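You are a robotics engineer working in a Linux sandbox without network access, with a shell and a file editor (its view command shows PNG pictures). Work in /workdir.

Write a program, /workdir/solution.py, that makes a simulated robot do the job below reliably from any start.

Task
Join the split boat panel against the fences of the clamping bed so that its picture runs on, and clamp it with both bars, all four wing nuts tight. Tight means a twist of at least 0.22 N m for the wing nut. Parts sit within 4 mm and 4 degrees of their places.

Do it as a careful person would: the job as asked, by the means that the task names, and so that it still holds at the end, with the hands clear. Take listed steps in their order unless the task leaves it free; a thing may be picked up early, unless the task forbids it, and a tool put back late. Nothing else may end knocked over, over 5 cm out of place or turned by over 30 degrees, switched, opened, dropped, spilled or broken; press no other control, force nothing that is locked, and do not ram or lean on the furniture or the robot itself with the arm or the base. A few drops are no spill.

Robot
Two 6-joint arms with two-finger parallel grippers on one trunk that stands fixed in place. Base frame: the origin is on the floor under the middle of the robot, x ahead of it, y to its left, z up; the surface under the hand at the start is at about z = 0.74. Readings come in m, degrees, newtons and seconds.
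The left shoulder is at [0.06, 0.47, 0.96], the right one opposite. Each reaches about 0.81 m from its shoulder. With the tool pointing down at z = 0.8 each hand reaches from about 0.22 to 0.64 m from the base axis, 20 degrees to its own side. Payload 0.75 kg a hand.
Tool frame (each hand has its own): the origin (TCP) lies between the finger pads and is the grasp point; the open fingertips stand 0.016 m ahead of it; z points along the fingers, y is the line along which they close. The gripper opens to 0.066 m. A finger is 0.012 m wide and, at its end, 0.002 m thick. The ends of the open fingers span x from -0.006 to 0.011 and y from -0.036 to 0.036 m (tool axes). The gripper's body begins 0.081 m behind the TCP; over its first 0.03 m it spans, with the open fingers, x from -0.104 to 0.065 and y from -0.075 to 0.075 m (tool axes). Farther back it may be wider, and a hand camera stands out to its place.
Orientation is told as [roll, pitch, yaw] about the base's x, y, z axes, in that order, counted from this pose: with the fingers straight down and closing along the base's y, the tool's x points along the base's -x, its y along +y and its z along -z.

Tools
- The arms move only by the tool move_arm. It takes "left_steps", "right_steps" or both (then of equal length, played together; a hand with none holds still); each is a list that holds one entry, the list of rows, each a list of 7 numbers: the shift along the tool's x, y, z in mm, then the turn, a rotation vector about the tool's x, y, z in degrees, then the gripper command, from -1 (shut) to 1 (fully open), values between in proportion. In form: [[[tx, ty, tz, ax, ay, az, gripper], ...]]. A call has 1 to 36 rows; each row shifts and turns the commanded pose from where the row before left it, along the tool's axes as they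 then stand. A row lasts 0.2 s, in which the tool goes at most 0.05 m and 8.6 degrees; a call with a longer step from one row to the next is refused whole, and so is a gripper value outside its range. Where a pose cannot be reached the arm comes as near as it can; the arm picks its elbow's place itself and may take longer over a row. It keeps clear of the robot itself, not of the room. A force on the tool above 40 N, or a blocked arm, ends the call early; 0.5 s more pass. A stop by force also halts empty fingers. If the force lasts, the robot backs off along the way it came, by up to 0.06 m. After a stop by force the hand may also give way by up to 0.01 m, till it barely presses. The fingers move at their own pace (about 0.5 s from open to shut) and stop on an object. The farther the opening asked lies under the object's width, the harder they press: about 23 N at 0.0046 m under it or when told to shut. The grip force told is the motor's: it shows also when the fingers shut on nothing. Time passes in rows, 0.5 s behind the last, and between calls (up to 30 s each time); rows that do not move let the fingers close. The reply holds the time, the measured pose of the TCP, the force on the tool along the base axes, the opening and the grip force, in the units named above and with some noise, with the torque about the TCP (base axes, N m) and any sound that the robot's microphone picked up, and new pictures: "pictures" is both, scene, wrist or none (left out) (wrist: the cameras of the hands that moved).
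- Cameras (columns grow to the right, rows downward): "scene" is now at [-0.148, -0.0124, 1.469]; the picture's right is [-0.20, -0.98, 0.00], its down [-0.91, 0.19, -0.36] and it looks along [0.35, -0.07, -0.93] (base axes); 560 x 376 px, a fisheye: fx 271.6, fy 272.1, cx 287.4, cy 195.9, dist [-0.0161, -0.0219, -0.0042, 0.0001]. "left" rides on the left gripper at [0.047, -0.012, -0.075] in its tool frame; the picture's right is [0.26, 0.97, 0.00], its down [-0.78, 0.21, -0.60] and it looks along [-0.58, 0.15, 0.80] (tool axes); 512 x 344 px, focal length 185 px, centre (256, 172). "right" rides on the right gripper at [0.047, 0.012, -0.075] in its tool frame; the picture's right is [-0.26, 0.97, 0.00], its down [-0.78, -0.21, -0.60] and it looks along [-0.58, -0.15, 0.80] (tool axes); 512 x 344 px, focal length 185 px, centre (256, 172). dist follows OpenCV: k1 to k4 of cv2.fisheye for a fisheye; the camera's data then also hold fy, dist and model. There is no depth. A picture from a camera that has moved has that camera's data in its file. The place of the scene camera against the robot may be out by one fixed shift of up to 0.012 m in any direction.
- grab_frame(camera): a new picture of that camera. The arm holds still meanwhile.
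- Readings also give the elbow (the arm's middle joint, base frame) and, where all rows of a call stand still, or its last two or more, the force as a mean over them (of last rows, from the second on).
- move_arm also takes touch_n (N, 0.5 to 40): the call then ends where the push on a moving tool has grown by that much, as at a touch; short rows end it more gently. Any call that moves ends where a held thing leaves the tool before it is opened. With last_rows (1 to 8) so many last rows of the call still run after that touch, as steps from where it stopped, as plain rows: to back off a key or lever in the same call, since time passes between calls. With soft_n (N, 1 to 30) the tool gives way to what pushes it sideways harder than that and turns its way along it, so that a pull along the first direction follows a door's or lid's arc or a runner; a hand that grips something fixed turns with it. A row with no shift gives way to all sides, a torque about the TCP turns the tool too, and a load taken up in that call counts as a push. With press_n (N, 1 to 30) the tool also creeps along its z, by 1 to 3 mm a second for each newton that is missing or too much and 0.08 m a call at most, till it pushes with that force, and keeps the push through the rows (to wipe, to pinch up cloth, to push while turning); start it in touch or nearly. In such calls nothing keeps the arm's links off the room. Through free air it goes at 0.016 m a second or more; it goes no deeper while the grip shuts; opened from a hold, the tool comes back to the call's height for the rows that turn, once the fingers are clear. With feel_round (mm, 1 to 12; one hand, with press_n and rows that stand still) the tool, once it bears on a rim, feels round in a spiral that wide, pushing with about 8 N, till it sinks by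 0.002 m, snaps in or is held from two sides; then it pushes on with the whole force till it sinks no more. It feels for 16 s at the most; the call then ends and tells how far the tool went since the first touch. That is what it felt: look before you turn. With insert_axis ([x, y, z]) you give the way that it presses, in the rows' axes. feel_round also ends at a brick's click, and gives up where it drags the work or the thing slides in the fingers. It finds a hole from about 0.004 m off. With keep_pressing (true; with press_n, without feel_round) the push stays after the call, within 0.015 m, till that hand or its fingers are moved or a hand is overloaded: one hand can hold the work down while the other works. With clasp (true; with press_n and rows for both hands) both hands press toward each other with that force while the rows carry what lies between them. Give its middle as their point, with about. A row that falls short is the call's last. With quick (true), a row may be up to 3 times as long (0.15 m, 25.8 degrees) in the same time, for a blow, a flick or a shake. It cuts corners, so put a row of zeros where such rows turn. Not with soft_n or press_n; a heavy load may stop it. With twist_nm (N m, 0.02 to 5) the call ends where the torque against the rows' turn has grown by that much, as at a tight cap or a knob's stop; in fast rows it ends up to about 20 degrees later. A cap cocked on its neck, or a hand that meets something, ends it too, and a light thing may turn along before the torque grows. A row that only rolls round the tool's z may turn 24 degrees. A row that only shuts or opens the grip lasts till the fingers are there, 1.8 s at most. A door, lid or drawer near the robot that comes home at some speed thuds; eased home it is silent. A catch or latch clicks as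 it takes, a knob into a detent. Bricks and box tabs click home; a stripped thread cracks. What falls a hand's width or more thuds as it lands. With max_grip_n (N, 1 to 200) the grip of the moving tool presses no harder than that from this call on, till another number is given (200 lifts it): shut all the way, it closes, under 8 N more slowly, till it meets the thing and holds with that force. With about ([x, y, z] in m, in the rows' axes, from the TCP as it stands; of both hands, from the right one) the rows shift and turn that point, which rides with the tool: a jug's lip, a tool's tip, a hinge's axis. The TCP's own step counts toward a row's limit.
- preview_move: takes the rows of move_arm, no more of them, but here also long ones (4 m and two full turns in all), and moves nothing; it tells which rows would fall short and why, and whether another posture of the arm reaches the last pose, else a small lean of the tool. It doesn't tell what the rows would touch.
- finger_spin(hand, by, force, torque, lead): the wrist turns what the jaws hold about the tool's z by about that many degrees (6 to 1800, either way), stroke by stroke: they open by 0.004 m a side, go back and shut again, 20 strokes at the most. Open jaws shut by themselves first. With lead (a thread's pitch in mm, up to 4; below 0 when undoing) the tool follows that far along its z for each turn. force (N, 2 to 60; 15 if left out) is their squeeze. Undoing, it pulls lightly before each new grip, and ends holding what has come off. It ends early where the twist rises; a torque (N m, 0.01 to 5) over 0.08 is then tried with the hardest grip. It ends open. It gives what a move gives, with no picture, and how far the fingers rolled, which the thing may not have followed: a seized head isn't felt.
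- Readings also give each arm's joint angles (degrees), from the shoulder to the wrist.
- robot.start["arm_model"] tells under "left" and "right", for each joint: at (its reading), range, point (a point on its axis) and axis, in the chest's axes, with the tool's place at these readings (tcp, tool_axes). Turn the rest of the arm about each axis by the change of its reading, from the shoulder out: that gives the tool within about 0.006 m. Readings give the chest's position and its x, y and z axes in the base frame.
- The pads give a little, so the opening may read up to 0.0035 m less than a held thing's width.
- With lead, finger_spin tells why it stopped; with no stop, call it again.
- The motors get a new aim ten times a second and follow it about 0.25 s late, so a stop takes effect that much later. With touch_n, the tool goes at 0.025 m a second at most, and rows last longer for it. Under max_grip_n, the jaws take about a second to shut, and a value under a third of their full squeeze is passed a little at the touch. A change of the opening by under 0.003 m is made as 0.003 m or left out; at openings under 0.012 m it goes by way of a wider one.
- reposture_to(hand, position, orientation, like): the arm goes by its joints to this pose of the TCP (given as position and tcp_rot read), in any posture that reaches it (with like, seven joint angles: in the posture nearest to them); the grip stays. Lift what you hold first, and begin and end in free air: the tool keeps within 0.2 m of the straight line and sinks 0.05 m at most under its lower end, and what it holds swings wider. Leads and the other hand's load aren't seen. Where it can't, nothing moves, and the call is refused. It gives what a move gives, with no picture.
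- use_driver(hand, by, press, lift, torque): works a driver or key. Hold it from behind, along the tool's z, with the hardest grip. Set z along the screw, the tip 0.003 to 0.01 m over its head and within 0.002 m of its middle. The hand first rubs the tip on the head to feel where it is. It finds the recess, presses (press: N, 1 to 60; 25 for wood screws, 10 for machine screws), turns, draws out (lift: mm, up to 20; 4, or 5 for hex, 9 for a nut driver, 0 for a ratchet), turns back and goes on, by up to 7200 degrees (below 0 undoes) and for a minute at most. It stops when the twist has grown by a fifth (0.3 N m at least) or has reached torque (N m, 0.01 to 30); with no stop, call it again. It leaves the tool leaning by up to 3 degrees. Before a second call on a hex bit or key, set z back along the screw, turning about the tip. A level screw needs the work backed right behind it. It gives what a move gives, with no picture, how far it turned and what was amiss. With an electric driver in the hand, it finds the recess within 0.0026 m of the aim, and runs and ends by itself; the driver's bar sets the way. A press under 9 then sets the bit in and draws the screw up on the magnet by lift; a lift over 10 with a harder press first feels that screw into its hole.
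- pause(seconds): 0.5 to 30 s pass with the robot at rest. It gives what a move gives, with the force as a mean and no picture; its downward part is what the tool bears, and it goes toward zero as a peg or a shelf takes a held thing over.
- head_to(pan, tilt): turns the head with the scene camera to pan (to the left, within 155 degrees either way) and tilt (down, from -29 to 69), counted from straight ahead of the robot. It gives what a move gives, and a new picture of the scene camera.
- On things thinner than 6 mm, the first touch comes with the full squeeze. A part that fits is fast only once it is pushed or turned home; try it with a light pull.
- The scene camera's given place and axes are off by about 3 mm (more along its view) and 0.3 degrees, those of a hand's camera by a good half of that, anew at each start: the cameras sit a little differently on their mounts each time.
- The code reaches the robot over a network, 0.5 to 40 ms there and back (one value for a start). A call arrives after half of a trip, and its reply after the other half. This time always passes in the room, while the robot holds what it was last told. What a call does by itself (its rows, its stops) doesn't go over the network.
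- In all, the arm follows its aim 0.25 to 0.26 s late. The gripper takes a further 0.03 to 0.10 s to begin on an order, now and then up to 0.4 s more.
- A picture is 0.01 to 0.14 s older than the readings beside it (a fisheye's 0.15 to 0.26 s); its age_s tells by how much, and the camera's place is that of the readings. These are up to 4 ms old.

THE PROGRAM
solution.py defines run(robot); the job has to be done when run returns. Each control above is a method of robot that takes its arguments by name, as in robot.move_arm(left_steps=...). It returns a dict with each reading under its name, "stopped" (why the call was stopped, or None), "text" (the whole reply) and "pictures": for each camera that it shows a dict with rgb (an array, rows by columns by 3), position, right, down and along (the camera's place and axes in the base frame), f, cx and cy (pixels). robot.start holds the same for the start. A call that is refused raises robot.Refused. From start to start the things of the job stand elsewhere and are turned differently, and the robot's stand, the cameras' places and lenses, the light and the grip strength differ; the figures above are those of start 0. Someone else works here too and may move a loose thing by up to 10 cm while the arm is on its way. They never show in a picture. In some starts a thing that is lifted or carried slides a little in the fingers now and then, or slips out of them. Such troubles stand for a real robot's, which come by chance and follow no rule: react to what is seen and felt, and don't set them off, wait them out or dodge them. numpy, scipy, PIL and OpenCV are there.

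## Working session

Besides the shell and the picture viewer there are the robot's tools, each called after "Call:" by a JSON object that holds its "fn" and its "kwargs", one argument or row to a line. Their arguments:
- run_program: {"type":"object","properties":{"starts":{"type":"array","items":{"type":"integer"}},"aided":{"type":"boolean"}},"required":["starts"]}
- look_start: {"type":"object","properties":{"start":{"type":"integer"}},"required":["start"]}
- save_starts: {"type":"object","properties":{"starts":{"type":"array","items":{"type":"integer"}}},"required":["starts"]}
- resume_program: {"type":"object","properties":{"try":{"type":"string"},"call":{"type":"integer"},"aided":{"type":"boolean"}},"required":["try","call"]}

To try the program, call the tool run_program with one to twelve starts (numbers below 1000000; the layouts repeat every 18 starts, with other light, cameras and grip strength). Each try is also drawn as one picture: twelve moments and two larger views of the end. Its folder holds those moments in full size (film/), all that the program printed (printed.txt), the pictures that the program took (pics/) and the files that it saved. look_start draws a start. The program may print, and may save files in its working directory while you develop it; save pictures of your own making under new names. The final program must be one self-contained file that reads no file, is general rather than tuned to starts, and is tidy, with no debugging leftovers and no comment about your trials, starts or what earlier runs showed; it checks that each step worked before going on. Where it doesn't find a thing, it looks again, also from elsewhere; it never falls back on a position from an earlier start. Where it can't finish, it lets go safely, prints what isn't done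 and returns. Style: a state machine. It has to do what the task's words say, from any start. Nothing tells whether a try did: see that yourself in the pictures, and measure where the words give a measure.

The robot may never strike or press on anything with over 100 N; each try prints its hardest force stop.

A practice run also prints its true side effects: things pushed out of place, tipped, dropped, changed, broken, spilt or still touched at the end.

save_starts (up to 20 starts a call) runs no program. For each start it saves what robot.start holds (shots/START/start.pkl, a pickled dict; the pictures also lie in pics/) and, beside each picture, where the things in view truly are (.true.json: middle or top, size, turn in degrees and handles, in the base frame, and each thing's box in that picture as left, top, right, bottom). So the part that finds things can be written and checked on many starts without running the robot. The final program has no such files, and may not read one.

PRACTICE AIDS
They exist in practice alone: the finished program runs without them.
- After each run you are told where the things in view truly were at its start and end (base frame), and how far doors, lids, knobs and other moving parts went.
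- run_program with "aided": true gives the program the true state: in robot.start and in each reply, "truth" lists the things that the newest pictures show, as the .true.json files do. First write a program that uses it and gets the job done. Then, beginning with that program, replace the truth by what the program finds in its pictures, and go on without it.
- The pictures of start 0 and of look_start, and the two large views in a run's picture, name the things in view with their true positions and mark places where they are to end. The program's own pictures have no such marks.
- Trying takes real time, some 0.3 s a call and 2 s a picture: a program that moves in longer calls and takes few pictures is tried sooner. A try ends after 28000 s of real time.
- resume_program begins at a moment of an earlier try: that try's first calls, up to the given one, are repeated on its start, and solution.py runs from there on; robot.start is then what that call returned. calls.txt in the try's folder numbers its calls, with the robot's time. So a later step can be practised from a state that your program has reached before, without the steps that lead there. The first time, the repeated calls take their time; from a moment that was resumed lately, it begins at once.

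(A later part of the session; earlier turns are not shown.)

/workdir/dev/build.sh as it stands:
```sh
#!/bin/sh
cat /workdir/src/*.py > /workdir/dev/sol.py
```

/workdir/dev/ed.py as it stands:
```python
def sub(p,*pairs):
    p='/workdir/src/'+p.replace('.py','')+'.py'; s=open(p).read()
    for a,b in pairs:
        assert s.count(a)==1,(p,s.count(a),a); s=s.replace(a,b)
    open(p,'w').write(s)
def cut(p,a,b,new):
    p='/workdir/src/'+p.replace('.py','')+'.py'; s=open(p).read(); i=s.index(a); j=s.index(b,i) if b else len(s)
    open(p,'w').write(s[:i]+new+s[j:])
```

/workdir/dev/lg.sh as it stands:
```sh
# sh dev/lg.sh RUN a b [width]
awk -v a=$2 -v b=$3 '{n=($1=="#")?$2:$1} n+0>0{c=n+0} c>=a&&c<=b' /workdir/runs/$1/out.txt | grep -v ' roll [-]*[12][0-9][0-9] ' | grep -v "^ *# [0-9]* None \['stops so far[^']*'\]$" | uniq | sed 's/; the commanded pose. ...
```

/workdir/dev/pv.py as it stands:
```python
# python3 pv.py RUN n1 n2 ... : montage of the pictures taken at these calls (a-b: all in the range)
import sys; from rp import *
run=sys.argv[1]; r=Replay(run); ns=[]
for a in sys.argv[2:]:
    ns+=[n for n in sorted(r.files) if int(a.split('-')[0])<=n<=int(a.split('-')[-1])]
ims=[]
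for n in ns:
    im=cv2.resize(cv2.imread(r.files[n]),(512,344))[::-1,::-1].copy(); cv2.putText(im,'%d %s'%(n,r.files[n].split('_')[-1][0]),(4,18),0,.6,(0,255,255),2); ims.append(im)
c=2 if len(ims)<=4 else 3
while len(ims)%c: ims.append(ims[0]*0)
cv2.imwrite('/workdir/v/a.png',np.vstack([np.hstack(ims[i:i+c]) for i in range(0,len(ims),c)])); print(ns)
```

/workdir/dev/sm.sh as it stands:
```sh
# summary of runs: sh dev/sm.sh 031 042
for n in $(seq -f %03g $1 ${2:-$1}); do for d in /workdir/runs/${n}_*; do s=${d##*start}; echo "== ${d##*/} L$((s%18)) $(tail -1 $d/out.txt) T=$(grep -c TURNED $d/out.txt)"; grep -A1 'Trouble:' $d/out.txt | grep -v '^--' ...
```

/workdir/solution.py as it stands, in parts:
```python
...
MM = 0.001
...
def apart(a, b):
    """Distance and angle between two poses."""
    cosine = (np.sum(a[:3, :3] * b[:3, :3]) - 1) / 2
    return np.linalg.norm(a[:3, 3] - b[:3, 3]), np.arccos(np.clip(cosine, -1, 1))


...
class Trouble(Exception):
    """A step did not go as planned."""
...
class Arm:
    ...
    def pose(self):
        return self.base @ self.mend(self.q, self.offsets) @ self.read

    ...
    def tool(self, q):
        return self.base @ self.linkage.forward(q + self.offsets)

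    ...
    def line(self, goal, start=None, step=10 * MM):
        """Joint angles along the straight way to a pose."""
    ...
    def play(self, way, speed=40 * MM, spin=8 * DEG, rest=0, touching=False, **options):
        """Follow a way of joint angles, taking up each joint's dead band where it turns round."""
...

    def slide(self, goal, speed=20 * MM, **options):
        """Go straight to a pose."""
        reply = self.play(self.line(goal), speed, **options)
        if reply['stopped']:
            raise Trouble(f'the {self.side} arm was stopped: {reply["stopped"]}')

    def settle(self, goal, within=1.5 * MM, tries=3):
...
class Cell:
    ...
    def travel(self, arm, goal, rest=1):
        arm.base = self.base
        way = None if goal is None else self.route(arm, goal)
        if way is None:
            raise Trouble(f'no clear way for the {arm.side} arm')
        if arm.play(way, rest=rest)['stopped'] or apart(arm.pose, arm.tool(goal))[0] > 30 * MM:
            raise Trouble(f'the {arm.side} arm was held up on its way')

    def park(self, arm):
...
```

Call:
{"fn": "run_program", "kwargs": {
  "starts": [154,155,156,157,158,159,160,161,162,163,164,165]
}}

```text
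start 154: the program ran to its end; ended at 1770 s after 995 calls; force stops 0; side effects: none; picture: runs/053_start154/film.png
truly, at the start (base frame, m): sun piece middle [0.528, -0.333, 0.762], turned -90.0 degrees; red sail piece middle [0.528, 0.166, 0.762], turned -90.0 degrees; white sail piece middle [0.506, -0.26, 0.762], turned -91.0 degrees; sprig piece middle [0.528, 0.252, 0.762], turned -90.0 degrees; clamping bar middle [0.331, 0.156, 0.759], turned -97.0 degrees; clamping bar middle [0.368, -0.205, 0.762], turned -90.0 degrees; wing nut middle [0.595, 0.34, 0.761], turned 75.0 degrees; wing nut middle [0.428, 0.314, 0.761], turned -15.0 degrees; wing nut middle [0.48, -0.412, 0.761], turned 3.0 degrees; clamp work board middle [0.493, -0.045, 0.749], turned -90.0 degrees; clamping bed middle [0.523, -0.045, 0.786], turned -90.0 degrees
truly, at the end (base frame, m): sun piece middle [0.523, 0.013, 0.782], turned -91.0 degrees; red sail piece middle [0.523, -0.024, 0.782], turned -91.0 degrees; white sail piece middle [0.522, -0.067, 0.782], turned -91.0 degrees; sprig piece middle [0.521, -0.106, 0.782], turned -91.0 degrees; clamping bar middle [0.466, -0.047, 0.802], turned 88.0 degrees; clamping bar middle [0.578, -0.049, 0.802], turned 88.0 degrees; wing nut middle [0.58, 0.067, 0.824], turned 118.0 degrees; wing nut middle [0.574, -0.163, 0.824], turned -116.0 degrees; wing nut middle [0.47, 0.069, 0.824], turned 148.0 degrees; wing nut middle [0.464, -0.16, 0.824], turned -111.0 degrees; blue work t-shirt middle [0.532, 0.502, 0.784], its own corners (two of the hem, then the upper outer ends) [[0.626, 0.51, 0.744], [0.522, 0.483, 0.742], [0.613, 0.631, 0.752], [0.601, 0.443, 0.741]], the middle of its top edge [0.422, 0.534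, 0.744], 12% lying open
Trouble: the bed is not where it should be.
Trouble: the bed is not where it should be.
Trouble: the bed is not where it should be.
Trouble: the left arm was held up on its way.
The panel is joined and clamped.

start 155: the program ran to its end; ended at 1488 s after 869 calls; force stops 0; side effects: none; picture: runs/053_start155/film.png
truly, at the start (base frame, m): sun piece middle [0.578, -0.283, 0.762], turned -90.0 degrees; red sail piece middle [0.596, 0.201, 0.762], turned 88.0 degrees; white sail piece middle [0.569, -0.204, 0.762], turned 85.0 degrees; sprig piece middle [0.578, 0.302, 0.762], turned -90.0 degrees; clamping bar middle [0.397, 0.14, 0.762], turned -90.0 degrees; clamping bar middle [0.418, -0.155, 0.762], turned -90.0 degrees; wing nut middle [0.613, 0.389, 0.761], turned 138.0 degrees; wing nut middle [0.622, -0.35, 0.761], turned -37.0 degrees; wing nut middle [0.542, 0.381, 0.761], turned 115.0 degrees; wing nut middle [0.548, -0.364, 0.761], turned -38.0 degrees; blue work t-shirt middle [0.582, 0.552, 0.784], its own corners (two of the hem, then the upper outer ends) [[0.676, 0.56, 0.744], [0.572, 0.533, 0.742], [0.663, 0.681, 0.752], [0.651, 0.493, 0.741]], the middle of its top edge [0.472, 0.584, 0.744], 12% lying open; clamping bed middle [0.573, 0.005, 0.786], turned -90.0 degrees; clamp work board middle [0.543, 0.005, 0.749], turned -90.0 degrees
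truly, at the end (base frame, m): sun piece middle [0.568, 0.066, 0.782], turned -90.0 degrees; red sail piece middle [0.569, 0.029, 0.782], turned -90.0 degrees; white sail piece middle [0.569, -0.014, 0.782], turned -90.0 degrees; sprig piece middle [0.569, -0.053, 0.782], turned -90.0 degrees; clamping bar middle [0.513, 0.006, 0.802], turned 90.0 degrees; clamping bar middle [0.624, 0.006, 0.802], turned 90.0 degrees; wing nut middle [0.514, -0.108, 0.824], turned -121.0 degrees; wing nut middle [0.513, 0.122, 0.824], turned 164.0 degrees; blue work t-shirt middle [0.582, 0.552, 0.784], its own corners (two of the hem, then the upper outer ends) [[0.676, 0.56, 0.744], [0.572, 0.533, 0.742], [0.663, 0.681, 0.752], [0.651, 0.493, 0.741]], the middle of its top edge [0.472, 0.584, 0.744], 12% lying open
Trouble: the left arm was held up on its way.
The panel is joined and clamped.

start 156: the program ran to its end; ended at 1531 s after 893 calls; force stops 1, the hardest at 40 N; side effects: none; picture: runs/053_start156/film.png
truly, at the start (base frame, m): sun piece middle [0.478, -0.383, 0.762], turned -90.0 degrees; red sail piece middle [0.478, 0.116, 0.762], turned -90.0 degrees; white sail piece middle [0.444, -0.309, 0.762], turned -99.0 degrees; sprig piece middle [0.583, 0.195, 0.762], turned 80.0 degrees; clamping bar middle [0.318, 0.065, 0.762], turned -90.0 degrees; clamping bar middle [0.267, -0.314, 0.753], turned -90.0 degrees; wing nut middle [0.589, 0.27, 0.761], turned 126.0 degrees; wing nut middle [0.431, 0.242, 0.761], turned 72.0 degrees; wing nut middle [0.451, -0.502, 0.75], turned 158.0 degrees; clamping bed middle [0.473, -0.095, 0.786], turned -90.0 degrees; clamp work board middle [0.443, -0.095, 0.749], turned -90.0 degrees
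truly, at the end (base frame, m): sun piece middle [0.469, -0.033, 0.782], turned -87.0 degrees; red sail piece middle [0.472, -0.07, 0.782], turned -87.0 degrees; white sail piece middle [0.474, -0.113, 0.782], turned -87.0 degrees; sprig piece middle [0.476, -0.153, 0.782], turned -87.0 degrees; clamping bar middle [0.529, -0.09, 0.802], turned -88.0 degrees; clamping bar middle [0.418, -0.094, 0.802], turned -88.0 degrees; wing nut middle [0.523, 0.025, 0.824], turned 32.0 degrees; wing nut middle [0.423, -0.209, 0.824], turned -97.0 degrees; wing nut middle [0.414, 0.021, 0.824], turned 152.0 degrees; wing nut middle [0.533, -0.205, 0.824], turned -126.0 degrees; blue work t-shirt middle [0.482, 0.452, 0.784], its own corners (two of the hem, then the upper outer ends) [[0.576, 0.46, 0.744], [0.472, 0.433, 0.742], [0.563, 0.581, 0.752], [0.551, 0.393, 0.741]], the middle of its top edge [0.372, 0.484, 0.744], 12% lying open; folded work t-shirt middle [0.463, 0.796, 0.769], turned -89.0 degrees; folded work t-shirt middle [0.48, 0.801, 0.749], turned -91.0 degrees
The panel is joined and clamped.

start 157: the program ran to its end; ended at 1489 s after 896 calls; force stops 0; side effects: none; picture: runs/053_start157/film.png
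truly, at the start (base frame, m): sun piece middle [0.528, -0.433, 0.762], turned -90.0 degrees; red sail piece middle [0.493, 0.075, 0.762], turned 82.0 degrees; white sail piece middle [0.528, -0.35, 0.762], turned -90.0 degrees; sprig piece middle [0.528, 0.152, 0.762], turned -90.0 degrees; clamping bar middle [0.368, 0.015, 0.762], turned -90.0 degrees; clamping bar middle [0.368, -0.305, 0.762], turned -90.0 degrees; wing nut middle [0.617, 0.224, 0.761], turned -106.0 degrees; wing nut middle [0.499, 0.219, 0.761], turned -108.0 degrees; wing nut middle [0.445, -0.558, 0.749], turned -85.0 degrees; clamp work board middle [0.493, -0.145, 0.749], turned -90.0 degrees; clamping bed middle [0.523, -0.145, 0.786], turned -90.0 degrees; blue work t-shirt middle [0.532, 0.402, 0.784], its own corners (two of the hem, then the upper outer ends) [[0.626, 0.41, 0.744], [0.522, 0.383, 0.742], [0.613, 0.531, 0.752], [0.601, 0.343, 0.741]], the middle of its top edge [0.422, 0.434, 0.744], 12% lying open; clamp leaflet middle [0.763, -0.12, 0.873], turned -92.0 degrees
truly, at the end (base frame, m): sun piece middle [0.522, -0.085, 0.782], turned -91.0 degrees; red sail piece middle [0.522, -0.122, 0.782], turned -91.0 degrees; white sail piece middle [0.52, -0.165, 0.782], turned -91.0 degrees; sprig piece middle [0.52, -0.204, 0.782], turned -91.0 degrees; clamping bar middle [0.576, -0.147, 0.802], turned -92.0 degrees; clamping bar middle [0.465, -0.144, 0.802], turned -92.0 degrees; wing nut middle [0.469, -0.029, 0.824], turned -77.0 degrees; wing nut middle [0.573, -0.261, 0.824], turned -144.0 degrees; wing nut middle [0.579, -0.031, 0.824], turned -151.0 degrees; wing nut middle [0.463, -0.259, 0.824], turned -137.0 degrees; blue work t-shirt middle [0.532, 0.402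, 0.784], its own corners (two of the hem, then the upper outer ends) [[0.626, 0.41, 0.744], [0.522, 0.383, 0.742], [0.613, 0.531, 0.752], [0.601, 0.343, 0.741]], the middle of its top edge [0.422, 0.434, 0.744], 12% lying open; folded work t-shirt middle [0.513, 0.746, 0.769], turned -89.0 degrees; folded work t-shirt middle [0.53, 0.751, 0.749], turned -91.0 degrees; clamp work board middle [0.49, -0.144, 0.749], turned -91.0 degrees; clamping bed middle [0.521, -0.145, 0.786], turned -91.0 degrees
Trouble: the right arm was held up on its way.
The panel is joined and clamped.

start 158: the program ran to its end; ended at 1721 s after 985 calls; force stops 0; side effects: none; picture: runs/053_start158/film.png
truly, at the start (base frame, m): sun piece middle [0.528, -0.333, 0.762], turned -90.0 degrees; red sail piece middle [0.537, 0.146, 0.762], turned -91.0 degrees; white sail piece middle [0.528, -0.25, 0.762], turned -90.0 degrees; sprig piece middle [0.535, 0.222, 0.762], turned 93.0 degrees; clamping bar middle [0.314, 0.175, 0.753], turned 90.0 degrees; clamping bar middle [0.339, -0.253, 0.761], turned 76.0 degrees; wing nut middle [0.531, 0.338, 0.761], turned 101.0 degrees; wing nut middle [0.514, -0.437, 0.761], turned 21.0 degrees; wing nut middle [0.415, 0.347, 0.761], turned -48.0 degrees; wing nut middle [0.463, -0.41, 0.764], turned -90.0 degrees; clamp work board middle [0.494, -0.045, 0.749], turned -90.0 degrees; clamping bed middle [0.523, -0.045, 0.786], turned -90.0 degrees
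truly, at the end (base frame, m): sun piece middle [0.523, 0.014, 0.782], turned -89.0 degrees; red sail piece middle [0.523, -0.024, 0.782], turned -89.0 degrees; white sail piece middle [0.524, -0.067, 0.782], turned -89.0 degrees; sprig piece middle [0.525, -0.106, 0.782], turned -89.0 degrees; clamping bar middle [0.579, -0.046, 0.802], turned 91.0 degrees; clamping bar middle [0.468, -0.048, 0.802], turned -89.0 degrees; wing nut middle [0.467, 0.068, 0.824], turned 150.0 degrees; wing nut middle [0.581, -0.16, 0.824], turned -2.0 degrees; wing nut middle [0.577, 0.07, 0.824], turned 32.0 degrees; wing nut middle [0.471, -0.162, 0.824], turned -102.0 degrees; blue work t-shirt middle [0.532, 0.503, 0.784], its own corners (two of the hem, then the upper outer ends) [[0.626, 0.511, 0.744], [0.521, 0.484, 0.742], [0.613, 0.631, 0.752], [0.601, 0.443, 0.741]], the middle of its top edge [0.422, 0.534, 0.744], 12% lying open
Trouble: the bed is not where it should be.
Trouble: the bed is not where it should be.
Trouble: the bed is not where it should be.
Trouble: the bed is not where it should be.
Trouble: the bed is not where it should be.
The panel is joined and clamped.

start 159: the program ran to its end; ended at 1391 s after 808 calls; force stops 0; side effects: none; picture: runs/053_start159/film.png
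truly, at the start (base frame, m): sun piece middle [0.585, -0.505, 0.762], turned 4.0 degrees; red sail piece middle [0.478, 0.066, 0.762], turned -90.0 degrees; white sail piece middle [0.421, -0.395, 0.762], turned 23.0 degrees; sprig piece middle [0.576, 0.172, 0.762], turned -108.0 degrees; clamping bar middle [0.319, 0.087, 0.762], turned 91.0 degrees; clamping bar middle [0.318, -0.305, 0.762], turned -90.0 degrees; wing nut middle [0.475, 0.27, 0.75], turned -169.0 degrees; wing nut middle [0.532, -0.367, 0.761], turned 41.0 degrees; wing nut middle [0.401, 0.218, 0.761], turned -31.0 degrees; wing nut middle [0.412, -0.535, 0.761], turned -179.0 degrees; clamping bed middle [0.473, -0.145, 0.786], turned -90.0 degrees; clamp work board middle [0.443, -0.145, 0.749], turned -90.0 degrees; blue work t-shirt middle [0.482, 0.402, 0.784], its own corners (two of the hem, then the upper outer ends) [[0.576, 0.41, 0.744], [0.472, 0.383, 0.742], [0.563, 0.531, 0.752], [0.551, 0.343, 0.741]], the middle of its top edge [0.372, 0.434, 0.744], 12% lying open; clamp leaflet middle [0.742, -0.125, 0.873], turned -82.0 degrees
truly, at the end (base frame, m): sun piece middle [0.468, -0.085, 0.782], turned -89.0 degrees; red sail piece middle [0.469, -0.123, 0.782], turned -89.0 degrees; white sail piece middle [0.469, -0.166, 0.782], turned -89.0 degrees; sprig piece middle [0.47, -0.205, 0.782], turned -89.0 degrees; clamping bar middle [0.524, -0.145, 0.802], turned -89.0 degrees; clamping bar middle [0.413, -0.148, 0.802], turned -89.0 degrees; wing nut middle [0.522, -0.03, 0.824], turned -149.0 degrees; wing nut middle [0.416, -0.262, 0.824], turned -136.0 degrees; wing nut middle [0.412, -0.032, 0.824], turned -103.0 degrees; wing nut middle [0.526, -0.26, 0.824],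 turned 45.0 degrees; blue work t-shirt middle [0.482, 0.402, 0.784], its own corners (two of the hem, then the upper outer ends) [[0.576, 0.41, 0.744], [0.472, 0.383, 0.742], [0.563, 0.531, 0.752], [0.551, 0.343, 0.741]], the middle of its top edge [0.372, 0.434, 0.744], 12% lying open; folded work t-shirt middle [0.463, 0.746, 0.769], turned -89.0 degrees; folded work t-shirt middle [0.48, 0.751, 0.749], turned -91.0 degrees; clamping bed middle [0.469, -0.146, 0.786], turned -89.0 degrees; clamp work board middle [0.439, -0.146, 0.749], turned -89.0 degrees
Trouble: the right arm was held up on its way.
The panel is joined and clamped.

start 160: the program ran to its end; ended at 1679 s after 935 calls; force stops 0; side effects: none; picture: runs/053_start160/film.png
truly, at the start (base frame, m): sun piece middle [0.58, -0.401, 0.762], turned 90.0 degrees; red sail piece middle [0.528, 0.116, 0.762], turned -90.0 degrees; white sail piece middle [0.517, -0.331, 0.762], turned -85.0 degrees; sprig piece middle [0.528, 0.202, 0.762], turned -90.0 degrees; clamping bar middle [0.368, 0.065, 0.762], turned -90.0 degrees; clamping bar middle [0.317, -0.236, 0.753], turned 88.0 degrees; wing nut middle [0.546, 0.328, 0.749], turned -35.0 degrees; wing nut middle [0.487, 0.278, 0.761], turned -157.0 degrees; wing nut middle [0.41, -0.445, 0.761], turned 54.0 degrees; clamp work board middle [0.493, -0.095, 0.749], turned -90.0 degrees; clamping bed middle [0.523, -0.095, 0.786], turned -90.0 degrees; blue work t-shirt middle [0.532, 0.452, 0.784], its own corners (two of the hem, then the upper outer ends) [[0.626, 0.46, 0.744], [0.522, 0.433, 0.742], [0.613, 0.581, 0.752], [0.601, 0.393, 0.741]], the middle of its top edge [0.422, 0.484, 0.744], 12% lying open
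truly, at the end (base frame, m): sun piece middle [0.518, -0.034, 0.782], turned -90.0 degrees; red sail piece middle [0.519, -0.071, 0.782], turned -90.0 degrees; white sail piece middle [0.519, -0.115, 0.782], turned -90.0 degrees; sprig piece middle [0.519, -0.154, 0.782], turned -90.0 degrees; clamping bar middle [0.463, -0.096, 0.802], turned -90.0 degrees; clamping bar middle [0.574, -0.095, 0.802], turned 90.0 degrees; wing nut middle [0.463, 0.02, 0.824], turned 135.0 degrees; wing nut middle [0.464, -0.21, 0.824], turned -116.0 degrees; wing nut middle [0.573, 0.02, 0.824], turned 150.0 degrees; wing nut middle [0.574, -0.21, 0.824], turned 52.0 degrees; blue work t-shirt middle [0.532, 0.452, 0.784], its own corners (two of the hem, then the upper outer ends) [[0.626, 0.46, 0.744], [0.522, 0.433, 0.742], [0.613, 0.581, 0.752], [0.601, 0.393, 0.741]], the middle of its top edge [0.422, 0.484, 0.744], 12% lying open; folded work t-shirt middle [0.513, 0.796, 0.769], turned -89.0 degrees
Trouble: the clamping bar is not where it was.
Trouble: the right arm was held up on its way.
Trouble: the clamping bar is not where it was.
Trouble: the right arm was held up on its way.
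The panel is joined and clamped.

start 161: the program ran to its end; ended at 1377 s after 805 calls; force stops 0; side effects: none; picture: runs/053_start161/film.png
truly, at the start (base frame, m): sun piece middle [0.528, -0.434, 0.762], turned -90.0 degrees; red sail piece middle [0.541, 0.066, 0.762], turned 83.0 degrees; white sail piece middle [0.528, -0.35, 0.762], turned -90.0 degrees; sprig piece middle [0.528, 0.152, 0.762], turned -90.0 degrees; clamping bar middle [0.327, 0.041, 0.758], turned 98.0 degrees; clamping bar middle [0.368, -0.305, 0.762], turned -90.0 degrees; wing nut middle [0.616, 0.271, 0.748], turned 147.0 degrees; wing nut middle [0.623, -0.536, 0.761], turned 100.0 degrees; wing nut middle [0.407, 0.23, 0.761], turned 55.0 degrees; wing nut middle [0.488, -0.493, 0.761], turned -104.0 degrees; clamp work board middle [0.493, -0.145, 0.749], turned -90.0 degrees; clamping bed middle [0.523, -0.145, 0.786], turned -90.0 degrees; blue work t-shirt middle [0.532, 0.402, 0.784], its own corners (two of the hem, then the upper outer ends) [[0.626, 0.41, 0.744], [0.522, 0.383, 0.742], [0.613, 0.531, 0.752], [0.601, 0.343, 0.741]], the middle of its top edge [0.422, 0.434, 0.744], 12% lying open
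truly, at the end (base frame, m): sun piece middle [0.518, -0.085, 0.782], turned -90.0 degrees; red sail piece middle [0.518, -0.122, 0.782], turned -90.0 degrees; white sail piece middle [0.518, -0.165, 0.782], turned -90.0 degrees; sprig piece middle [0.518, -0.205, 0.782], turned -90.0 degrees; clamping bar middle [0.462, -0.147, 0.802], turned 90.0 degrees; clamping bar middle [0.573, -0.146, 0.802], turned -90.0 degrees; wing nut middle [0.572, -0.031, 0.824], turned 6.0 degrees; wing nut middle [0.463, -0.261, 0.824], turned 65.0 degrees; wing nut middle [0.462, -0.031, 0.824], turned -104.0 degrees; wing nut middle [0.573, -0.261, 0.824], turned 44.0 degrees; blue work t-shirt middle [0.532, 0.402, 0.784], its own corners (two of the hem, then the upper outer ends) [[0.626, 0.41, 0.744], [0.522, 0.383, 0.742], [0.613, 0.531, 0.752], [0.601, 0.343, 0.741]], the middle of its top edge [0.422, 0.434, 0.744], 12% lying open; folded work t-shirt middle [0.513, 0.746, 0.769], turned -89.0 degrees; folded work t-shirt middle [0.53, 0.751, 0.749], turned -91.0 degrees; clamp work board middle [0.487, -0.145, 0.749], turned -90.0 degrees; clamping bed middle [0.518, -0.146, 0.786], turned -90.0 degrees
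The panel is joined and clamped.

start 162: the program ran to its end; ended at 1530 s after 902 calls; force stops 0; side effects: none; picture: runs/053_start162/film.png
truly, at the start (base frame, m): sun piece middle [0.474, -0.244, 0.762], turned 92.0 degrees; red sail piece middle [0.478, 0.266, 0.762], turned -90.0 degrees; white sail piece middle [0.478, -0.15, 0.762], turned -90.0 degrees; sprig piece middle [0.478, 0.352, 0.762], turned -90.0 degrees; clamping bar middle [0.318, 0.215, 0.762], turned -90.0 degrees; clamping bar middle [0.318, -0.105, 0.762], turned -90.0 degrees; wing nut middle [0.594, 0.426, 0.761], turned 48.0 degrees; wing nut middle [0.494, -0.329, 0.761], turned -166.0 degrees; wing nut middle [0.425, 0.469, 0.749], turned -86.0 degrees; wing nut middle [0.421, -0.339, 0.761], turned 8.0 degrees; blue work t-shirt middle [0.482, 0.603, 0.784], its own corners (two of the hem, then the upper outer ends) [[0.576, 0.611, 0.744], [0.471, 0.584, 0.742], [0.562, 0.731, 0.752], [0.551, 0.543, 0.741]], the middle of its top edge [0.372, 0.634, 0.744], 12% lying open; clamp work board middle [0.443, 0.055, 0.749], turned -90.0 degrees; clamping bed middle [0.473, 0.055, 0.786], turned -90.0 degrees; clamp leaflet middle [0.736, 0.15, 0.873], turned -91.0 degrees
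truly, at the end (base frame, m): sun piece middle [0.465, 0.117, 0.782], turned -88.0 degrees; red sail piece middle [0.467, 0.08, 0.782], turned -88.0 degrees; white sail piece middle [0.469, 0.037, 0.782], turned -88.0 degrees; sprig piece middle [0.47, -0.003, 0.782], turned -88.0 degrees; clamping bar middle [0.413, 0.055, 0.802], turned -88.0 degrees; clamping bar middle [0.524, 0.057, 0.802], turned -88.0 degrees; wing nut middle [0.417, -0.06, 0.824], turned 55.0 degrees; wing nut middle [0.526, -0.057, 0.824], turned -55.0 degrees; blue work t-shirt middle [0.482, 0.603, 0.784], its own corners (two of the hem, then the upper outer ends) [[0.576, 0.611, 0.744], [0.471, 0.584, 0.742], [0.562, 0.731, 0.752], [0.551, 0.543, 0.741]], the middle of its top edge [0.372, 0.634, 0.744], 12% lying open
The panel is joined and clamped.

start 163: the program ran to its end; ended at 1516 s after 864 calls; force stops 1, the hardest at 40 N; side effects: none; picture: runs/053_start163/film.png
truly, at the start (base frame, m): sun piece middle [0.478, -0.283, 0.762], turned -90.0 degrees; red sail piece middle [0.491, 0.189, 0.762], turned -87.0 degrees; white sail piece middle [0.478, -0.2, 0.762], turned -90.0 degrees; sprig piece middle [0.478, 0.302, 0.762], turned -90.0 degrees; clamping bar middle [0.318, 0.165, 0.762], turned -90.0 degrees; clamping bar middle [0.31, -0.134, 0.762], turned 83.0 degrees; wing nut middle [0.543, 0.39, 0.761], turned -70.0 degrees; wing nut middle [0.498, -0.376, 0.761], turned 170.0 degrees; wing nut middle [0.457, 0.387, 0.761], turned 77.0 degrees; wing nut middle [0.336, -0.329, 0.761], turned -153.0 degrees; clamping bed middle [0.473, 0.005, 0.786], turned -90.0 degrees; clamp work board middle [0.443, 0.005, 0.749], turned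 -90.0 degrees; blue work t-shirt middle [0.482, 0.553, 0.784], its own corners (two of the hem, then the upper outer ends) [[0.576, 0.561, 0.744], [0.471, 0.534, 0.742], [0.563, 0.681, 0.752], [0.551, 0.493, 0.741]], the middle of its top edge [0.372, 0.584, 0.744], 12% lying open; clamp leaflet middle [0.751, -0.025, 0.873], turned -96.0 degrees
truly, at the end (base frame, m): sun piece middle [0.471, 0.064, 0.782], turned -90.0 degrees; red sail piece middle [0.471, 0.027, 0.782], turned -90.0 degrees; white sail piece middle [0.47, -0.016, 0.782], turned -90.0 degrees; sprig piece middle [0.469, -0.055, 0.782], turned -90.0 degrees; clamping bar middle [0.415, 0.004, 0.802], turned 89.0 degrees; clamping bar middle [0.525, 0.003, 0.802], turned 89.0 degrees; wing nut middle [0.527, 0.118, 0.824], turned 28.0 degrees; wing nut middle [0.417, 0.12, 0.824], turned -31.0 degrees; wing nut middle [0.413, -0.11, 0.824], turned -112.0 degrees; blue work t-shirt middle [0.482, 0.553, 0.784], its own corners (two of the hem, then the upper outer ends) [[0.576, 0.561, 0.744], [0.471, 0.534, 0.742], [0.563, 0.681, 0.752], [0.551, 0.493, 0.741]], the middle of its top edge [0.372, 0.584, 0.744], 12% lying open
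Trouble: the red sail piece is not where it was.
Trouble: the right arm was stopped: stopped in row 3 (right hand): the force on the tool passed its limit at 40 N (the readings are from after the stop); the commanded pose is now the measured one.
The panel is joined and clamped.

start 164: the program ran to its end; ended at 1417 s after 811 calls; force stops 0; side effects: none; picture: runs/053_start164/film.png
truly, at the start (base frame, m): sun piece middle [0.573, -0.347, 0.762], turned -173.0 degrees; red sail piece middle [0.478, 0.266, 0.762], turned -90.0 degrees; white sail piece middle [0.478, -0.15, 0.762], turned -90.0 degrees; sprig piece middle [0.478, 0.352, 0.762], turned -90.0 degrees; clamping bar middle [0.301, 0.331, 0.762], turned 98.0 degrees; clamping bar middle [0.318, -0.105, 0.762], turned -90.0 degrees; wing nut middle [0.482, 0.44, 0.761], turned -90.0 degrees; wing nut middle [0.473, -0.318, 0.761], turned 123.0 degrees; wing nut middle [0.397, 0.462, 0.752], turned 1.0 degrees; wing nut middle [0.413, -0.31, 0.764], turned -90.0 degrees; blue work t-shirt middle [0.482, 0.602, 0.784], its own corners (two of the hem, then the upper outer ends) [[0.576, 0.61, 0.744], [0.472, 0.583, 0.742], [0.563, 0.731, 0.752], [0.551, 0.543, 0.741]], the middle of its top edge [0.372, 0.634, 0.744], 12% lying open; clamp work board middle [0.443, 0.055, 0.749], turned -90.0 degrees; clamping bed middle [0.473, 0.055, 0.786], turned -90.0 degrees
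truly, at the end (base frame, m): sun piece middle [0.483, 0.123, 0.782], turned -92.0 degrees; red sail piece middle [0.482, 0.085, 0.782], turned -92.0 degrees; white sail piece middle [0.48, 0.042, 0.782], turned -92.0 degrees; sprig piece middle [0.479, 0.003, 0.782], turned -92.0 degrees; clamping bar middle [0.426, 0.064, 0.802], turned 88.0 degrees; clamping bar middle [0.537, 0.06, 0.802], turned -92.0 degrees; wing nut middle [0.532, -0.054, 0.824], turned -154.0 degrees; wing nut middle [0.422, -0.051, 0.824], turned -114.0 degrees; blue work t-shirt middle [0.482, 0.602, 0.784], its own corners (two of the hem, then the upper outer ends) [[0.576, 0.61, 0.744], [0.472, 0.583, 0.742], [0.563, 0.731, 0.752], [0.551, 0.543, 0.741]], the middle of its top edge [0.372, 0.634, 0.744], 12% lying open
Trouble: the left arm was held up on its way.
Trouble: the red sail piece is not where it was.
The panel is joined and clamped.

start 165: the program ran to its end; ended at 1459 s after 822 calls; force stops 0; side effects: none; picture: runs/053_start165/film.png
truly, at the start (base frame, m): sun piece middle [0.528, -0.334, 0.762], turned -90.0 degrees; red sail piece middle [0.518, 0.179, 0.762], turned -84.0 degrees; white sail piece middle [0.528, -0.25, 0.762], turned -90.0 degrees; sprig piece middle [0.528, 0.252, 0.762], turned -90.0 degrees; clamping bar middle [0.314, 0.164, 0.753], turned -89.0 degrees; clamping bar middle [0.368, -0.205, 0.762], turned -90.0 degrees; wing nut middle [0.527, 0.318, 0.761], turned 57.0 degrees; wing nut middle [0.455, 0.339, 0.761], turned -100.0 degrees; wing nut middle [0.391, -0.437, 0.761], turned 23.0 degrees; clamping bed middle [0.523, -0.045, 0.786], turned -90.0 degrees; clamp work board middle [0.493, -0.045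, 0.749], turned -90.0 degrees; blue work t-shirt middle [0.532, 0.502, 0.784], its own corners (two of the hem, then the upper outer ends) [[0.626, 0.51, 0.744], [0.522, 0.483, 0.742], [0.613, 0.631, 0.752], [0.601, 0.443, 0.741]], the middle of its top edge [0.422, 0.534, 0.744], 12% lying open
truly, at the end (base frame, m): sun piece middle [0.523, 0.012, 0.782], turned -91.0 degrees; red sail piece middle [0.523, -0.026, 0.782], turned -91.0 degrees; white sail piece middle [0.522, -0.069, 0.782], turned -91.0 degrees; sprig piece middle [0.521, -0.108, 0.782], turned -91.0 degrees; clamping bar middle [0.576, -0.049, 0.802], turned -91.0 degrees; clamping bar middle [0.466, -0.048, 0.802], turned 89.0 degrees; wing nut middle [0.469, 0.068, 0.824], turned 152.0 degrees; wing nut middle [0.574, -0.164, 0.824], turned -113.0 degrees; wing nut middle [0.579, 0.066, 0.824], turned -60.0 degrees; wing nut middle [0.465, -0.162, 0.824], turned -98.0 degrees; blue work t-shirt middle [0.532, 0.502, 0.784], its own corners (two of the hem, then the upper outer ends) [[0.626, 0.51, 0.744], [0.522, 0.483, 0.742], [0.613, 0.631, 0.752], [0.601, 0.443, 0.741]], the middle of its top edge [0.422, 0.534, 0.744], 12% lying open
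The panel is joined and clamped.
```

```bash
cd /workdir; ls runs/053_start157 | head -20; head -5 runs/053_start157/calls.txt | cut -c1-250; for d in runs/053_*; do grep -i "stop" $d/calls.txt | grep -vi "twist\|torque" | cut -c1-220 | sed "s|^|${d##*_} |"; done | head -30; grep -h "held up on" runs/04[89]*/out.txt runs/052*/out.txt | wc -l
```

```text
calls.txt
film
film.png
pics
printed.txt
solution.py
1 3.0 s move_arm
2 4.8 s move_arm
3 5.9 s head_to
4 10.1 s move_arm
5 10.1 s grab_frame
14
```

View /workdir/runs/053_start160/film.png

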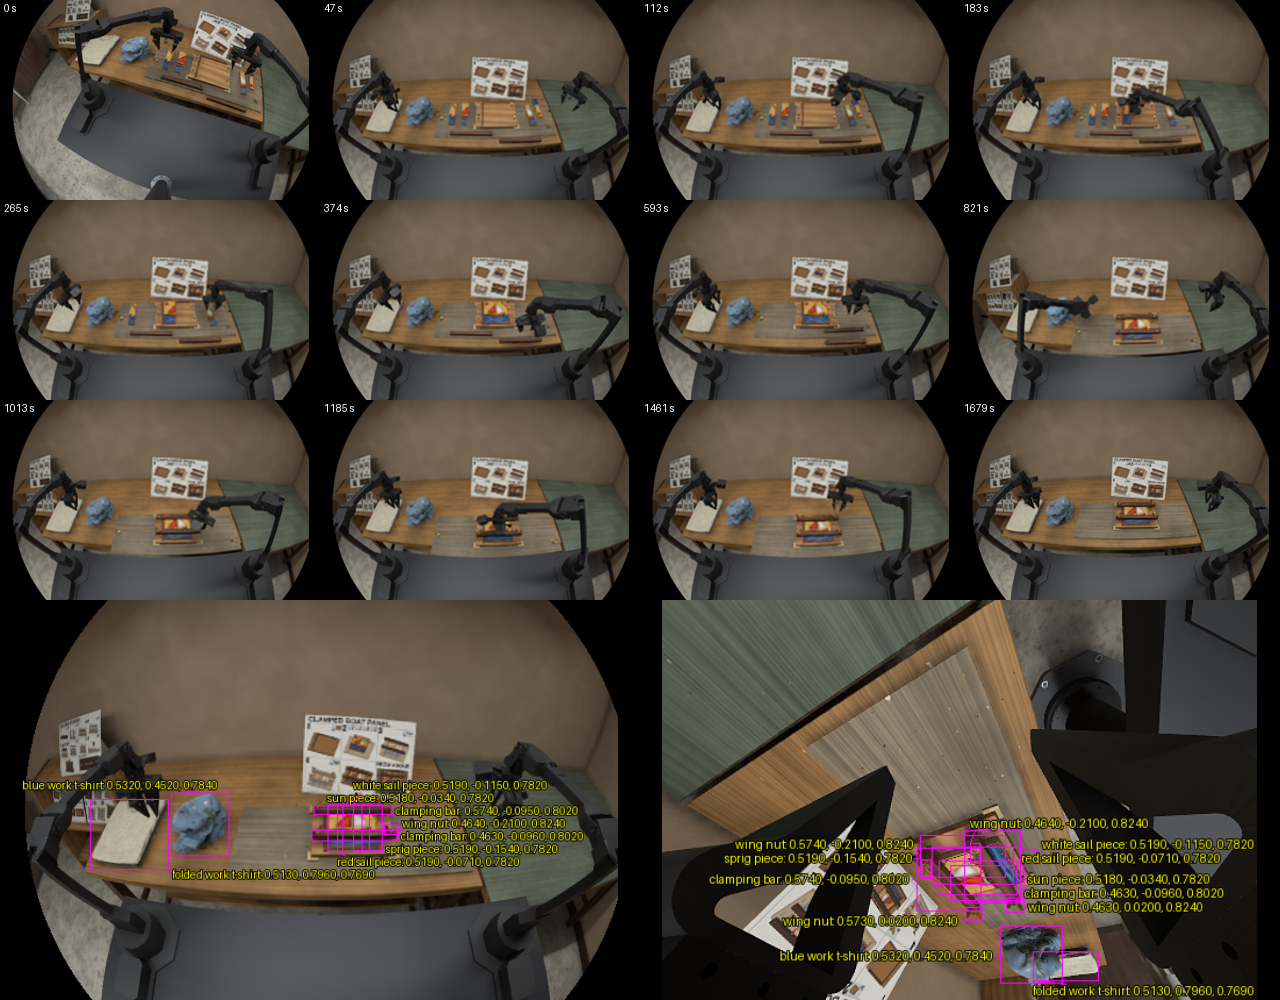

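```bash
cd /workdir; grep -h -B3 "held up on" runs/04[89]*/out.txt runs/052*/out.txt | grep "^ *#" | sed 's/.*stopped in row [0-9]*//' | cut -c1-110 | sort | uniq -c; cd dev; cat > /tmp/e.py <<'E'
from ed import *
sub('50_cell',
("""        if arm.play(way, rest=rest)['stopped'] or apart(arm.pose, arm.tool(goal))[0] > 30 * MM:
            raise Trouble(f'the {arm.side} arm was held up on its way')
""","""        arm.follow(way, rest=rest)
        if apart(arm.pose, arm.tool(goal))[0] > 30 * MM:
            raise Trouble(f'the {arm.side} arm was held up on its way')
"""))
sub('40_arm',
("""    def slide(self, goal, speed=20 * MM, **options):
        \"\"\"Go straight to a pose.\"\"\"
        reply = self.play(self.line(goal), speed, **options)
        if reply['stopped']:
            raise Trouble(f'the {self.side} arm was stopped: {reply["stopped"]}')
""","""    def follow(self, way, **options):
        \"\"\"Play a way on which nothing should stop the arm.\"\"\"
        if reason := self.play(way, **options)['stopped']:
            raise Trouble(f'the {self.side} arm was stopped: {reason}')

    def slide(self, goal, speed=20 * MM, **options):
        \"\"\"Go straight to a pose.\"\"\"
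        self.follow(self.line(goal), speed=speed, **options)
"""))
E
python3 - < /tmp/e.py; cd ..; sh dev/build.sh; cat dev/wrap.py; cp dev/wrap.py solution.py
```

```text
      5  (left hand): the held thing left the tool; the commanded pose is now the measured one']
      2  (right hand): the force on the tool passed its limit at 40 N (the readings are from after the stop); the comm
      7  (right hand): the held thing left the tool; the commanded pose is now the measured one']
import sys; sys.path.insert(0,'/workdir/dev'); import dev
def run(robot): dev.start(robot)
```

Call:
{"fn": "run_program", "kwargs": {
  "starts": [154,158,160],
  "aided": true
}}

```text
start 154: the program ran to its end; ended at 1541 s after 889 calls; force stops 0; side effects: none; picture: runs/054_start154/film.png
truly, at the start (base frame, m): sun piece middle [0.528, -0.333, 0.762], turned -90.0 degrees; red sail piece middle [0.528, 0.166, 0.762], turned -90.0 degrees; white sail piece middle [0.506, -0.26, 0.762], turned -91.0 degrees; sprig piece middle [0.528, 0.252, 0.762], turned -90.0 degrees; clamping bar middle [0.331, 0.156, 0.759], turned -97.0 degrees; clamping bar middle [0.368, -0.205, 0.762], turned -90.0 degrees; wing nut middle [0.595, 0.34, 0.761], turned 75.0 degrees; wing nut middle [0.428, 0.314, 0.761], turned -15.0 degrees; wing nut middle [0.48, -0.412, 0.761], turned 3.0 degrees; clamp work board middle [0.493, -0.045, 0.749], turned -90.0 degrees; clamping bed middle [0.523, -0.045, 0.786], turned -90.0 degrees
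truly, at the end (base frame, m): sun piece middle [0.515, 0.015, 0.782], turned -90.0 degrees; red sail piece middle [0.515, -0.022, 0.782], turned -90.0 degrees; white sail piece middle [0.516, -0.065, 0.782], turned -90.0 degrees; sprig piece middle [0.516, -0.105, 0.782], turned -90.0 degrees; clamping bar middle [0.461, -0.046, 0.802], turned 90.0 degrees; clamping bar middle [0.571, -0.044, 0.802], turned 91.0 degrees; wing nut middle [0.569, 0.07, 0.824], turned 30.0 degrees; wing nut middle [0.459, 0.069, 0.824], turned 106.0 degrees; wing nut middle [0.461, -0.161, 0.824], turned -129.0 degrees; blue work t-shirt middle [0.532, 0.502, 0.784], its own corners (two of the hem, then the upper outer ends) [[0.626, 0.51, 0.744], [0.522, 0.483, 0.742], [0.613, 0.631, 0.752], [0.601, 0.443, 0.741]], the middle of its top edge [0.422, 0.534, 0.744], 12% lying open

start 158: the program ran to its end; ended at 1750 s after 1033 calls; force stops 1, the hardest at 40 N; side effects: none; picture: runs/054_start158/film.png
truly, at the start (base frame, m): sun piece middle [0.528, -0.333, 0.762], turned -90.0 degrees; red sail piece middle [0.537, 0.146, 0.762], turned -91.0 degrees; white sail piece middle [0.528, -0.25, 0.762], turned -90.0 degrees; sprig piece middle [0.535, 0.222, 0.762], turned 93.0 degrees; clamping bar middle [0.314, 0.175, 0.753], turned 90.0 degrees; clamping bar middle [0.339, -0.253, 0.761], turned 76.0 degrees; wing nut middle [0.531, 0.338, 0.761], turned 101.0 degrees; wing nut middle [0.514, -0.437, 0.761], turned 21.0 degrees; wing nut middle [0.415, 0.347, 0.761], turned -48.0 degrees; wing nut middle [0.463, -0.41, 0.764], turned -90.0 degrees; clamp work board middle [0.494, -0.045, 0.749], turned -90.0 degrees; clamping bed middle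 [0.523, -0.045, 0.786], turned -90.0 degrees
truly, at the end (base frame, m): sun piece middle [0.524, 0.015, 0.782], turned -88.0 degrees; red sail piece middle [0.526, -0.022, 0.782], turned -88.0 degrees; white sail piece middle [0.527, -0.065, 0.782], turned -88.0 degrees; sprig piece middle [0.529, -0.105, 0.782], turned -88.0 degrees; clamping bar middle [0.583, -0.044, 0.802], turned 92.0 degrees; clamping bar middle [0.472, -0.048, 0.802], turned -89.0 degrees; wing nut middle [0.468, 0.068, 0.824], turned -29.0 degrees; wing nut middle [0.585, -0.159, 0.824], turned -1.0 degrees; wing nut middle [0.578, 0.071, 0.824], turned 90.0 degrees; wing nut middle [0.475, -0.162, 0.824], turned -101.0 degrees; blue work t-shirt middle [0.532, 0.503, 0.784], its own corners (two of the hem, then the upper outer ends) [[0.626, 0.511, 0.744], [0.521, 0.484, 0.742], [0.613, 0.631, 0.752], [0.601, 0.443, 0.741]], the middle of its top edge [0.422, 0.534, 0.744], 12% lying open

start 160: the program ran to its end; ended at 1353 s after 796 calls; force stops 0; side effects: none; picture: runs/054_start160/film.png
truly, at the start (base frame, m): sun piece middle [0.58, -0.401, 0.762], turned 90.0 degrees; red sail piece middle [0.528, 0.116, 0.762], turned -90.0 degrees; white sail piece middle [0.517, -0.331, 0.762], turned -85.0 degrees; sprig piece middle [0.528, 0.202, 0.762], turned -90.0 degrees; clamping bar middle [0.368, 0.065, 0.762], turned -90.0 degrees; clamping bar middle [0.317, -0.236, 0.753], turned 88.0 degrees; wing nut middle [0.546, 0.328, 0.749], turned -35.0 degrees; wing nut middle [0.487, 0.278, 0.761], turned -157.0 degrees; wing nut middle [0.41, -0.445, 0.761], turned 54.0 degrees; clamp work board middle [0.493, -0.095, 0.749], turned -90.0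 degrees; clamping bed middle [0.523, -0.095, 0.786], turned -90.0 degrees; blue work t-shirt middle [0.532, 0.452, 0.784], its own corners (two of the hem, then the upper outer ends) [[0.626, 0.46, 0.744], [0.522, 0.433, 0.742], [0.613, 0.581, 0.752], [0.601, 0.393, 0.741]], the middle of its top edge [0.422, 0.484, 0.744], 12% lying open
truly, at the end (base frame, m): sun piece middle [0.521, -0.034, 0.782], turned -89.0 degrees; red sail piece middle [0.522, -0.071, 0.782], turned -89.0 degrees; white sail piece middle [0.523, -0.115, 0.782], turned -89.0 degrees; sprig piece middle [0.524, -0.154, 0.782], turned -89.0 degrees; clamping bar middle [0.578, -0.094, 0.802], turned -89.0 degrees; clamping bar middle [0.467, -0.096, 0.802], turned 91.0 degrees; wing nut middle [0.466, 0.02, 0.824], turned -86.0 degrees; wing nut middle [0.47, -0.21, 0.824], turned -140.0 degrees; wing nut middle [0.576, 0.022, 0.824], turned -77.0 degrees; wing nut middle [0.58, -0.208, 0.824], turned 50.0 degrees; blue work t-shirt middle [0.532, 0.452, 0.784], its own corners (two of the hem, then the upper outer ends) [[0.626, 0.46, 0.744], [0.522, 0.433, 0.742], [0.613, 0.581, 0.752], [0.601, 0.393, 0.741]], the middle of its top edge [0.422, 0.484, 0.744], 12% lying open; folded work t-shirt middle [0.513, 0.796, 0.769], turned -89.0 degrees
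```

```bash
cd /workdir; sh dev/sm.sh 54; for s in 154 158 160; do echo $s; grep " register" runs/054_start$s/out.txt | sed 's/.*\] s//' | awk '{print $1}' | sort -n | awk '{a[NR]=$1} END{print a[1],a[2],a[3],a[4],a[5],a[int(NR/4)],a[int(NR/2)],a[NR],NR}'; done
```

```text
== 054_start154 L10 real 1357 cpu 103 T=10
The panel is joined and clamped.
 889  1541 END
== 054_start158 L14 real 1562 cpu 147 T=10
   129 251 Trouble: the right arm was stopped: stopped in row 1 (right hand): the held thing left the tool; the commanded pose is now the measured one
   316 568 Trouble: the bed is not where it should be.
   361 634 Trouble: the bed is not where it should be.
   396 694 Trouble: the bed is not where it should be.
   426 746 Trouble: the bed is not where it should be.
   457 801 Trouble: the bed is not where it should be.
The panel is joined and clamped.
1033  1750 END
== 054_start160 L16 real 1203 cpu 117 T=10
The panel is joined and clamped.
 796  1353 END
154
0.16 0.16 0.30 0.34 0.36 0.58 0.69 0.86 62
158
0.26 0.27 0.34 0.36 0.37 0.52 0.59 0.86 62
160
0.32 0.34 0.34 0.35 0.36 0.55 0.61 0.95 50
```

```bash
cd /workdir; sh dev/lg.sh 054_start158 300 365 150 | grep -v settle | head -50; cd dev; python3 pv.py 054_start158 315 316 361 396 426 457
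```

```text
 300 536 register [-0.1 0.03 -0.31 -0.05 -0.03 -0.02] s0.67 n331
 300 536 track sun piece (-0.9,64.5,30.0|0.1/0.0) s0.71 n203 TRUE (-1,61,30|-89/0)
 300 536 track red sail piece (-0.5,22.4,30.0|-0.1/0.0) s0.66 n158 TRUE (0,24,30|-89/0)
 300 536 track white sail piece (-0.2,-20.2,30.0|0.3/0.0) s0.50 n88 TRUE (1,-19,30|-89/0)
 300 536 track sprig piece (0.4,-60.9,30.0|-0.0/0.0) s0.66 n90 TRUE (2,-58,30|-89/0)
 306 546 fits (-159.7,121.0,10.8|91.2/0.9) s0.94 w1.30 (-56.3,-1.0,50.0|90.0/0.8) s0.83 w0.75
 306 546 identify cla(-159.7,121.0,10.8|91.2/0.9)
 306 546 plan clamping bar (-159.7,121.0,10.8|91.2/0.9) 4.5 r w26 9>10 (55.0,0.0,79.0|90.0/0.0)
 309 559 track clamping bar (-158.9,119.5,9.4|91.2/1.2) s0.79 n183 TRUE (-161,117,10|93/180) (-56,-2,50|-89/0)
Trouble: the bed is not where it should be.
 316 568 recover s0.24 n59
 320 578 let go (-150.2,-1.3,10.0|-90.0/0.3)
 325 584 bench moved (-0.3,0.2,-0.0|0.0/0.1) s0.56 n275 now [419.53 -40.9 ] [0.422, -0.04, 0.786]
 331 591 fits (-150.0,-0.9,10.1|90.0/0.2) s0.98 w1.28 (-147.1,-1.0,7.1|90.0/90.2) s0.58 w0.82
 331 591 identify cla(-150.0,-0.9,10.1|90.0/0.2)
 333 594 register [ 0.39 -0.05 -0.34 -0.27 0.05 -0.09] s0.53 n180
 333 594 track sun piece (-0.8,64.4,30.0|0.1/0.0) s0.75 n122 TRUE (-1,61,30|-89/0)
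 333 594 track red sail piece (-0.3,22.1,30.0|0.0/0.0) s0.65 n134 TRUE (0,24,30|-89/0)
 333 594 track white sail piece (0.0,-20.5,30.0|0.6/0.0) s0.46 n88 TRUE (1,-19,30|-89/0)
 333 594 track sprig piece (0.3,-61.2,30.0|-0.1/0.0) s0.61 n116 TRUE (2,-58,30|-89/0)
 337 598 fits (-149.8,-1.0,9.2|90.0/0.3) s0.98 w1.27 (-147.0,-1.1,6.3|90.0/90.9) s0.58 w0.85
 337 598 identify cla(-149.8,-1.0,9.2|90.0/0.3)
 337 598 plan clamping bar (-149.8,-1.0,9.2|90.0/0.3) 4.4 r w26 10>9 (55.0,0.0,79.0|-90.0/0.0)
 339 607 track clamping bar (-149.9,-0.2,9.1|90.0/0.3) s0.74 n169 TRUE (-150,-3,10|-89/180) (-56,-2,50|-89/0)
 346 619 register [ 0.04 0.01 -0.2 0.06 -0.11 0.08] s0.26 n59
 346 619 grip change [-0.37 -0.36 1.67 -0.04 0.09 -0.47] s0.79 n157 w 25.1 (51.1,-0.4,94.7|-89.2/0.4) TRUE (52,2,96|92/179) (-56,-2,50|-89/0)
 350 623 register [-0.01 -0.03 -0.08 -0.02 -0.07 0.06] s0.27 n55
 351 623 register [-1.31 0.79 -0.08 -0. -0.07 -0.25] s0.53 n269
 351 623 grip change [ 1.37 0.63 -1.75 -1.53 0.36 -0.03] s0.76 n281 w 25.1 (56.3,0.9,87.9|-90.1/1.4) TRUE (56,2,87|91/180) (-56,-2,50|-89/0)
 355 627 aimed [-0.7 0.31 0.85]
 356 629 dip from [56.37 2.16 78.41] asked 63.0 got [56.22 1.47 69.07] F [-7.8 -8.2 4.4] w 25.1
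 357 630 roll 2 -> 130.4 lead 1.1 tw 0.22 [54.98 -5.65 70.64] w 25.1
 358 632 roll -4 -> 129.1 lead -1.6 tw -0.49 [55.25 -5.9 68.85] w 25.1
 359 633 roll 2 -> 129.3 lead 0.2 tw 0.02 [54.7 -6.33 68.26] w 25.1
 360 634 dip from [55.17 0.21 60.54] asked 60.0 got [54.53 -0.21 56.23] F [-7.4 -7.2 -0.3] w 25.1
Trouble: the bed is not where it should be.
 361 634 recover s0.21 n37
[316, 361, 396, 426, 457]
```

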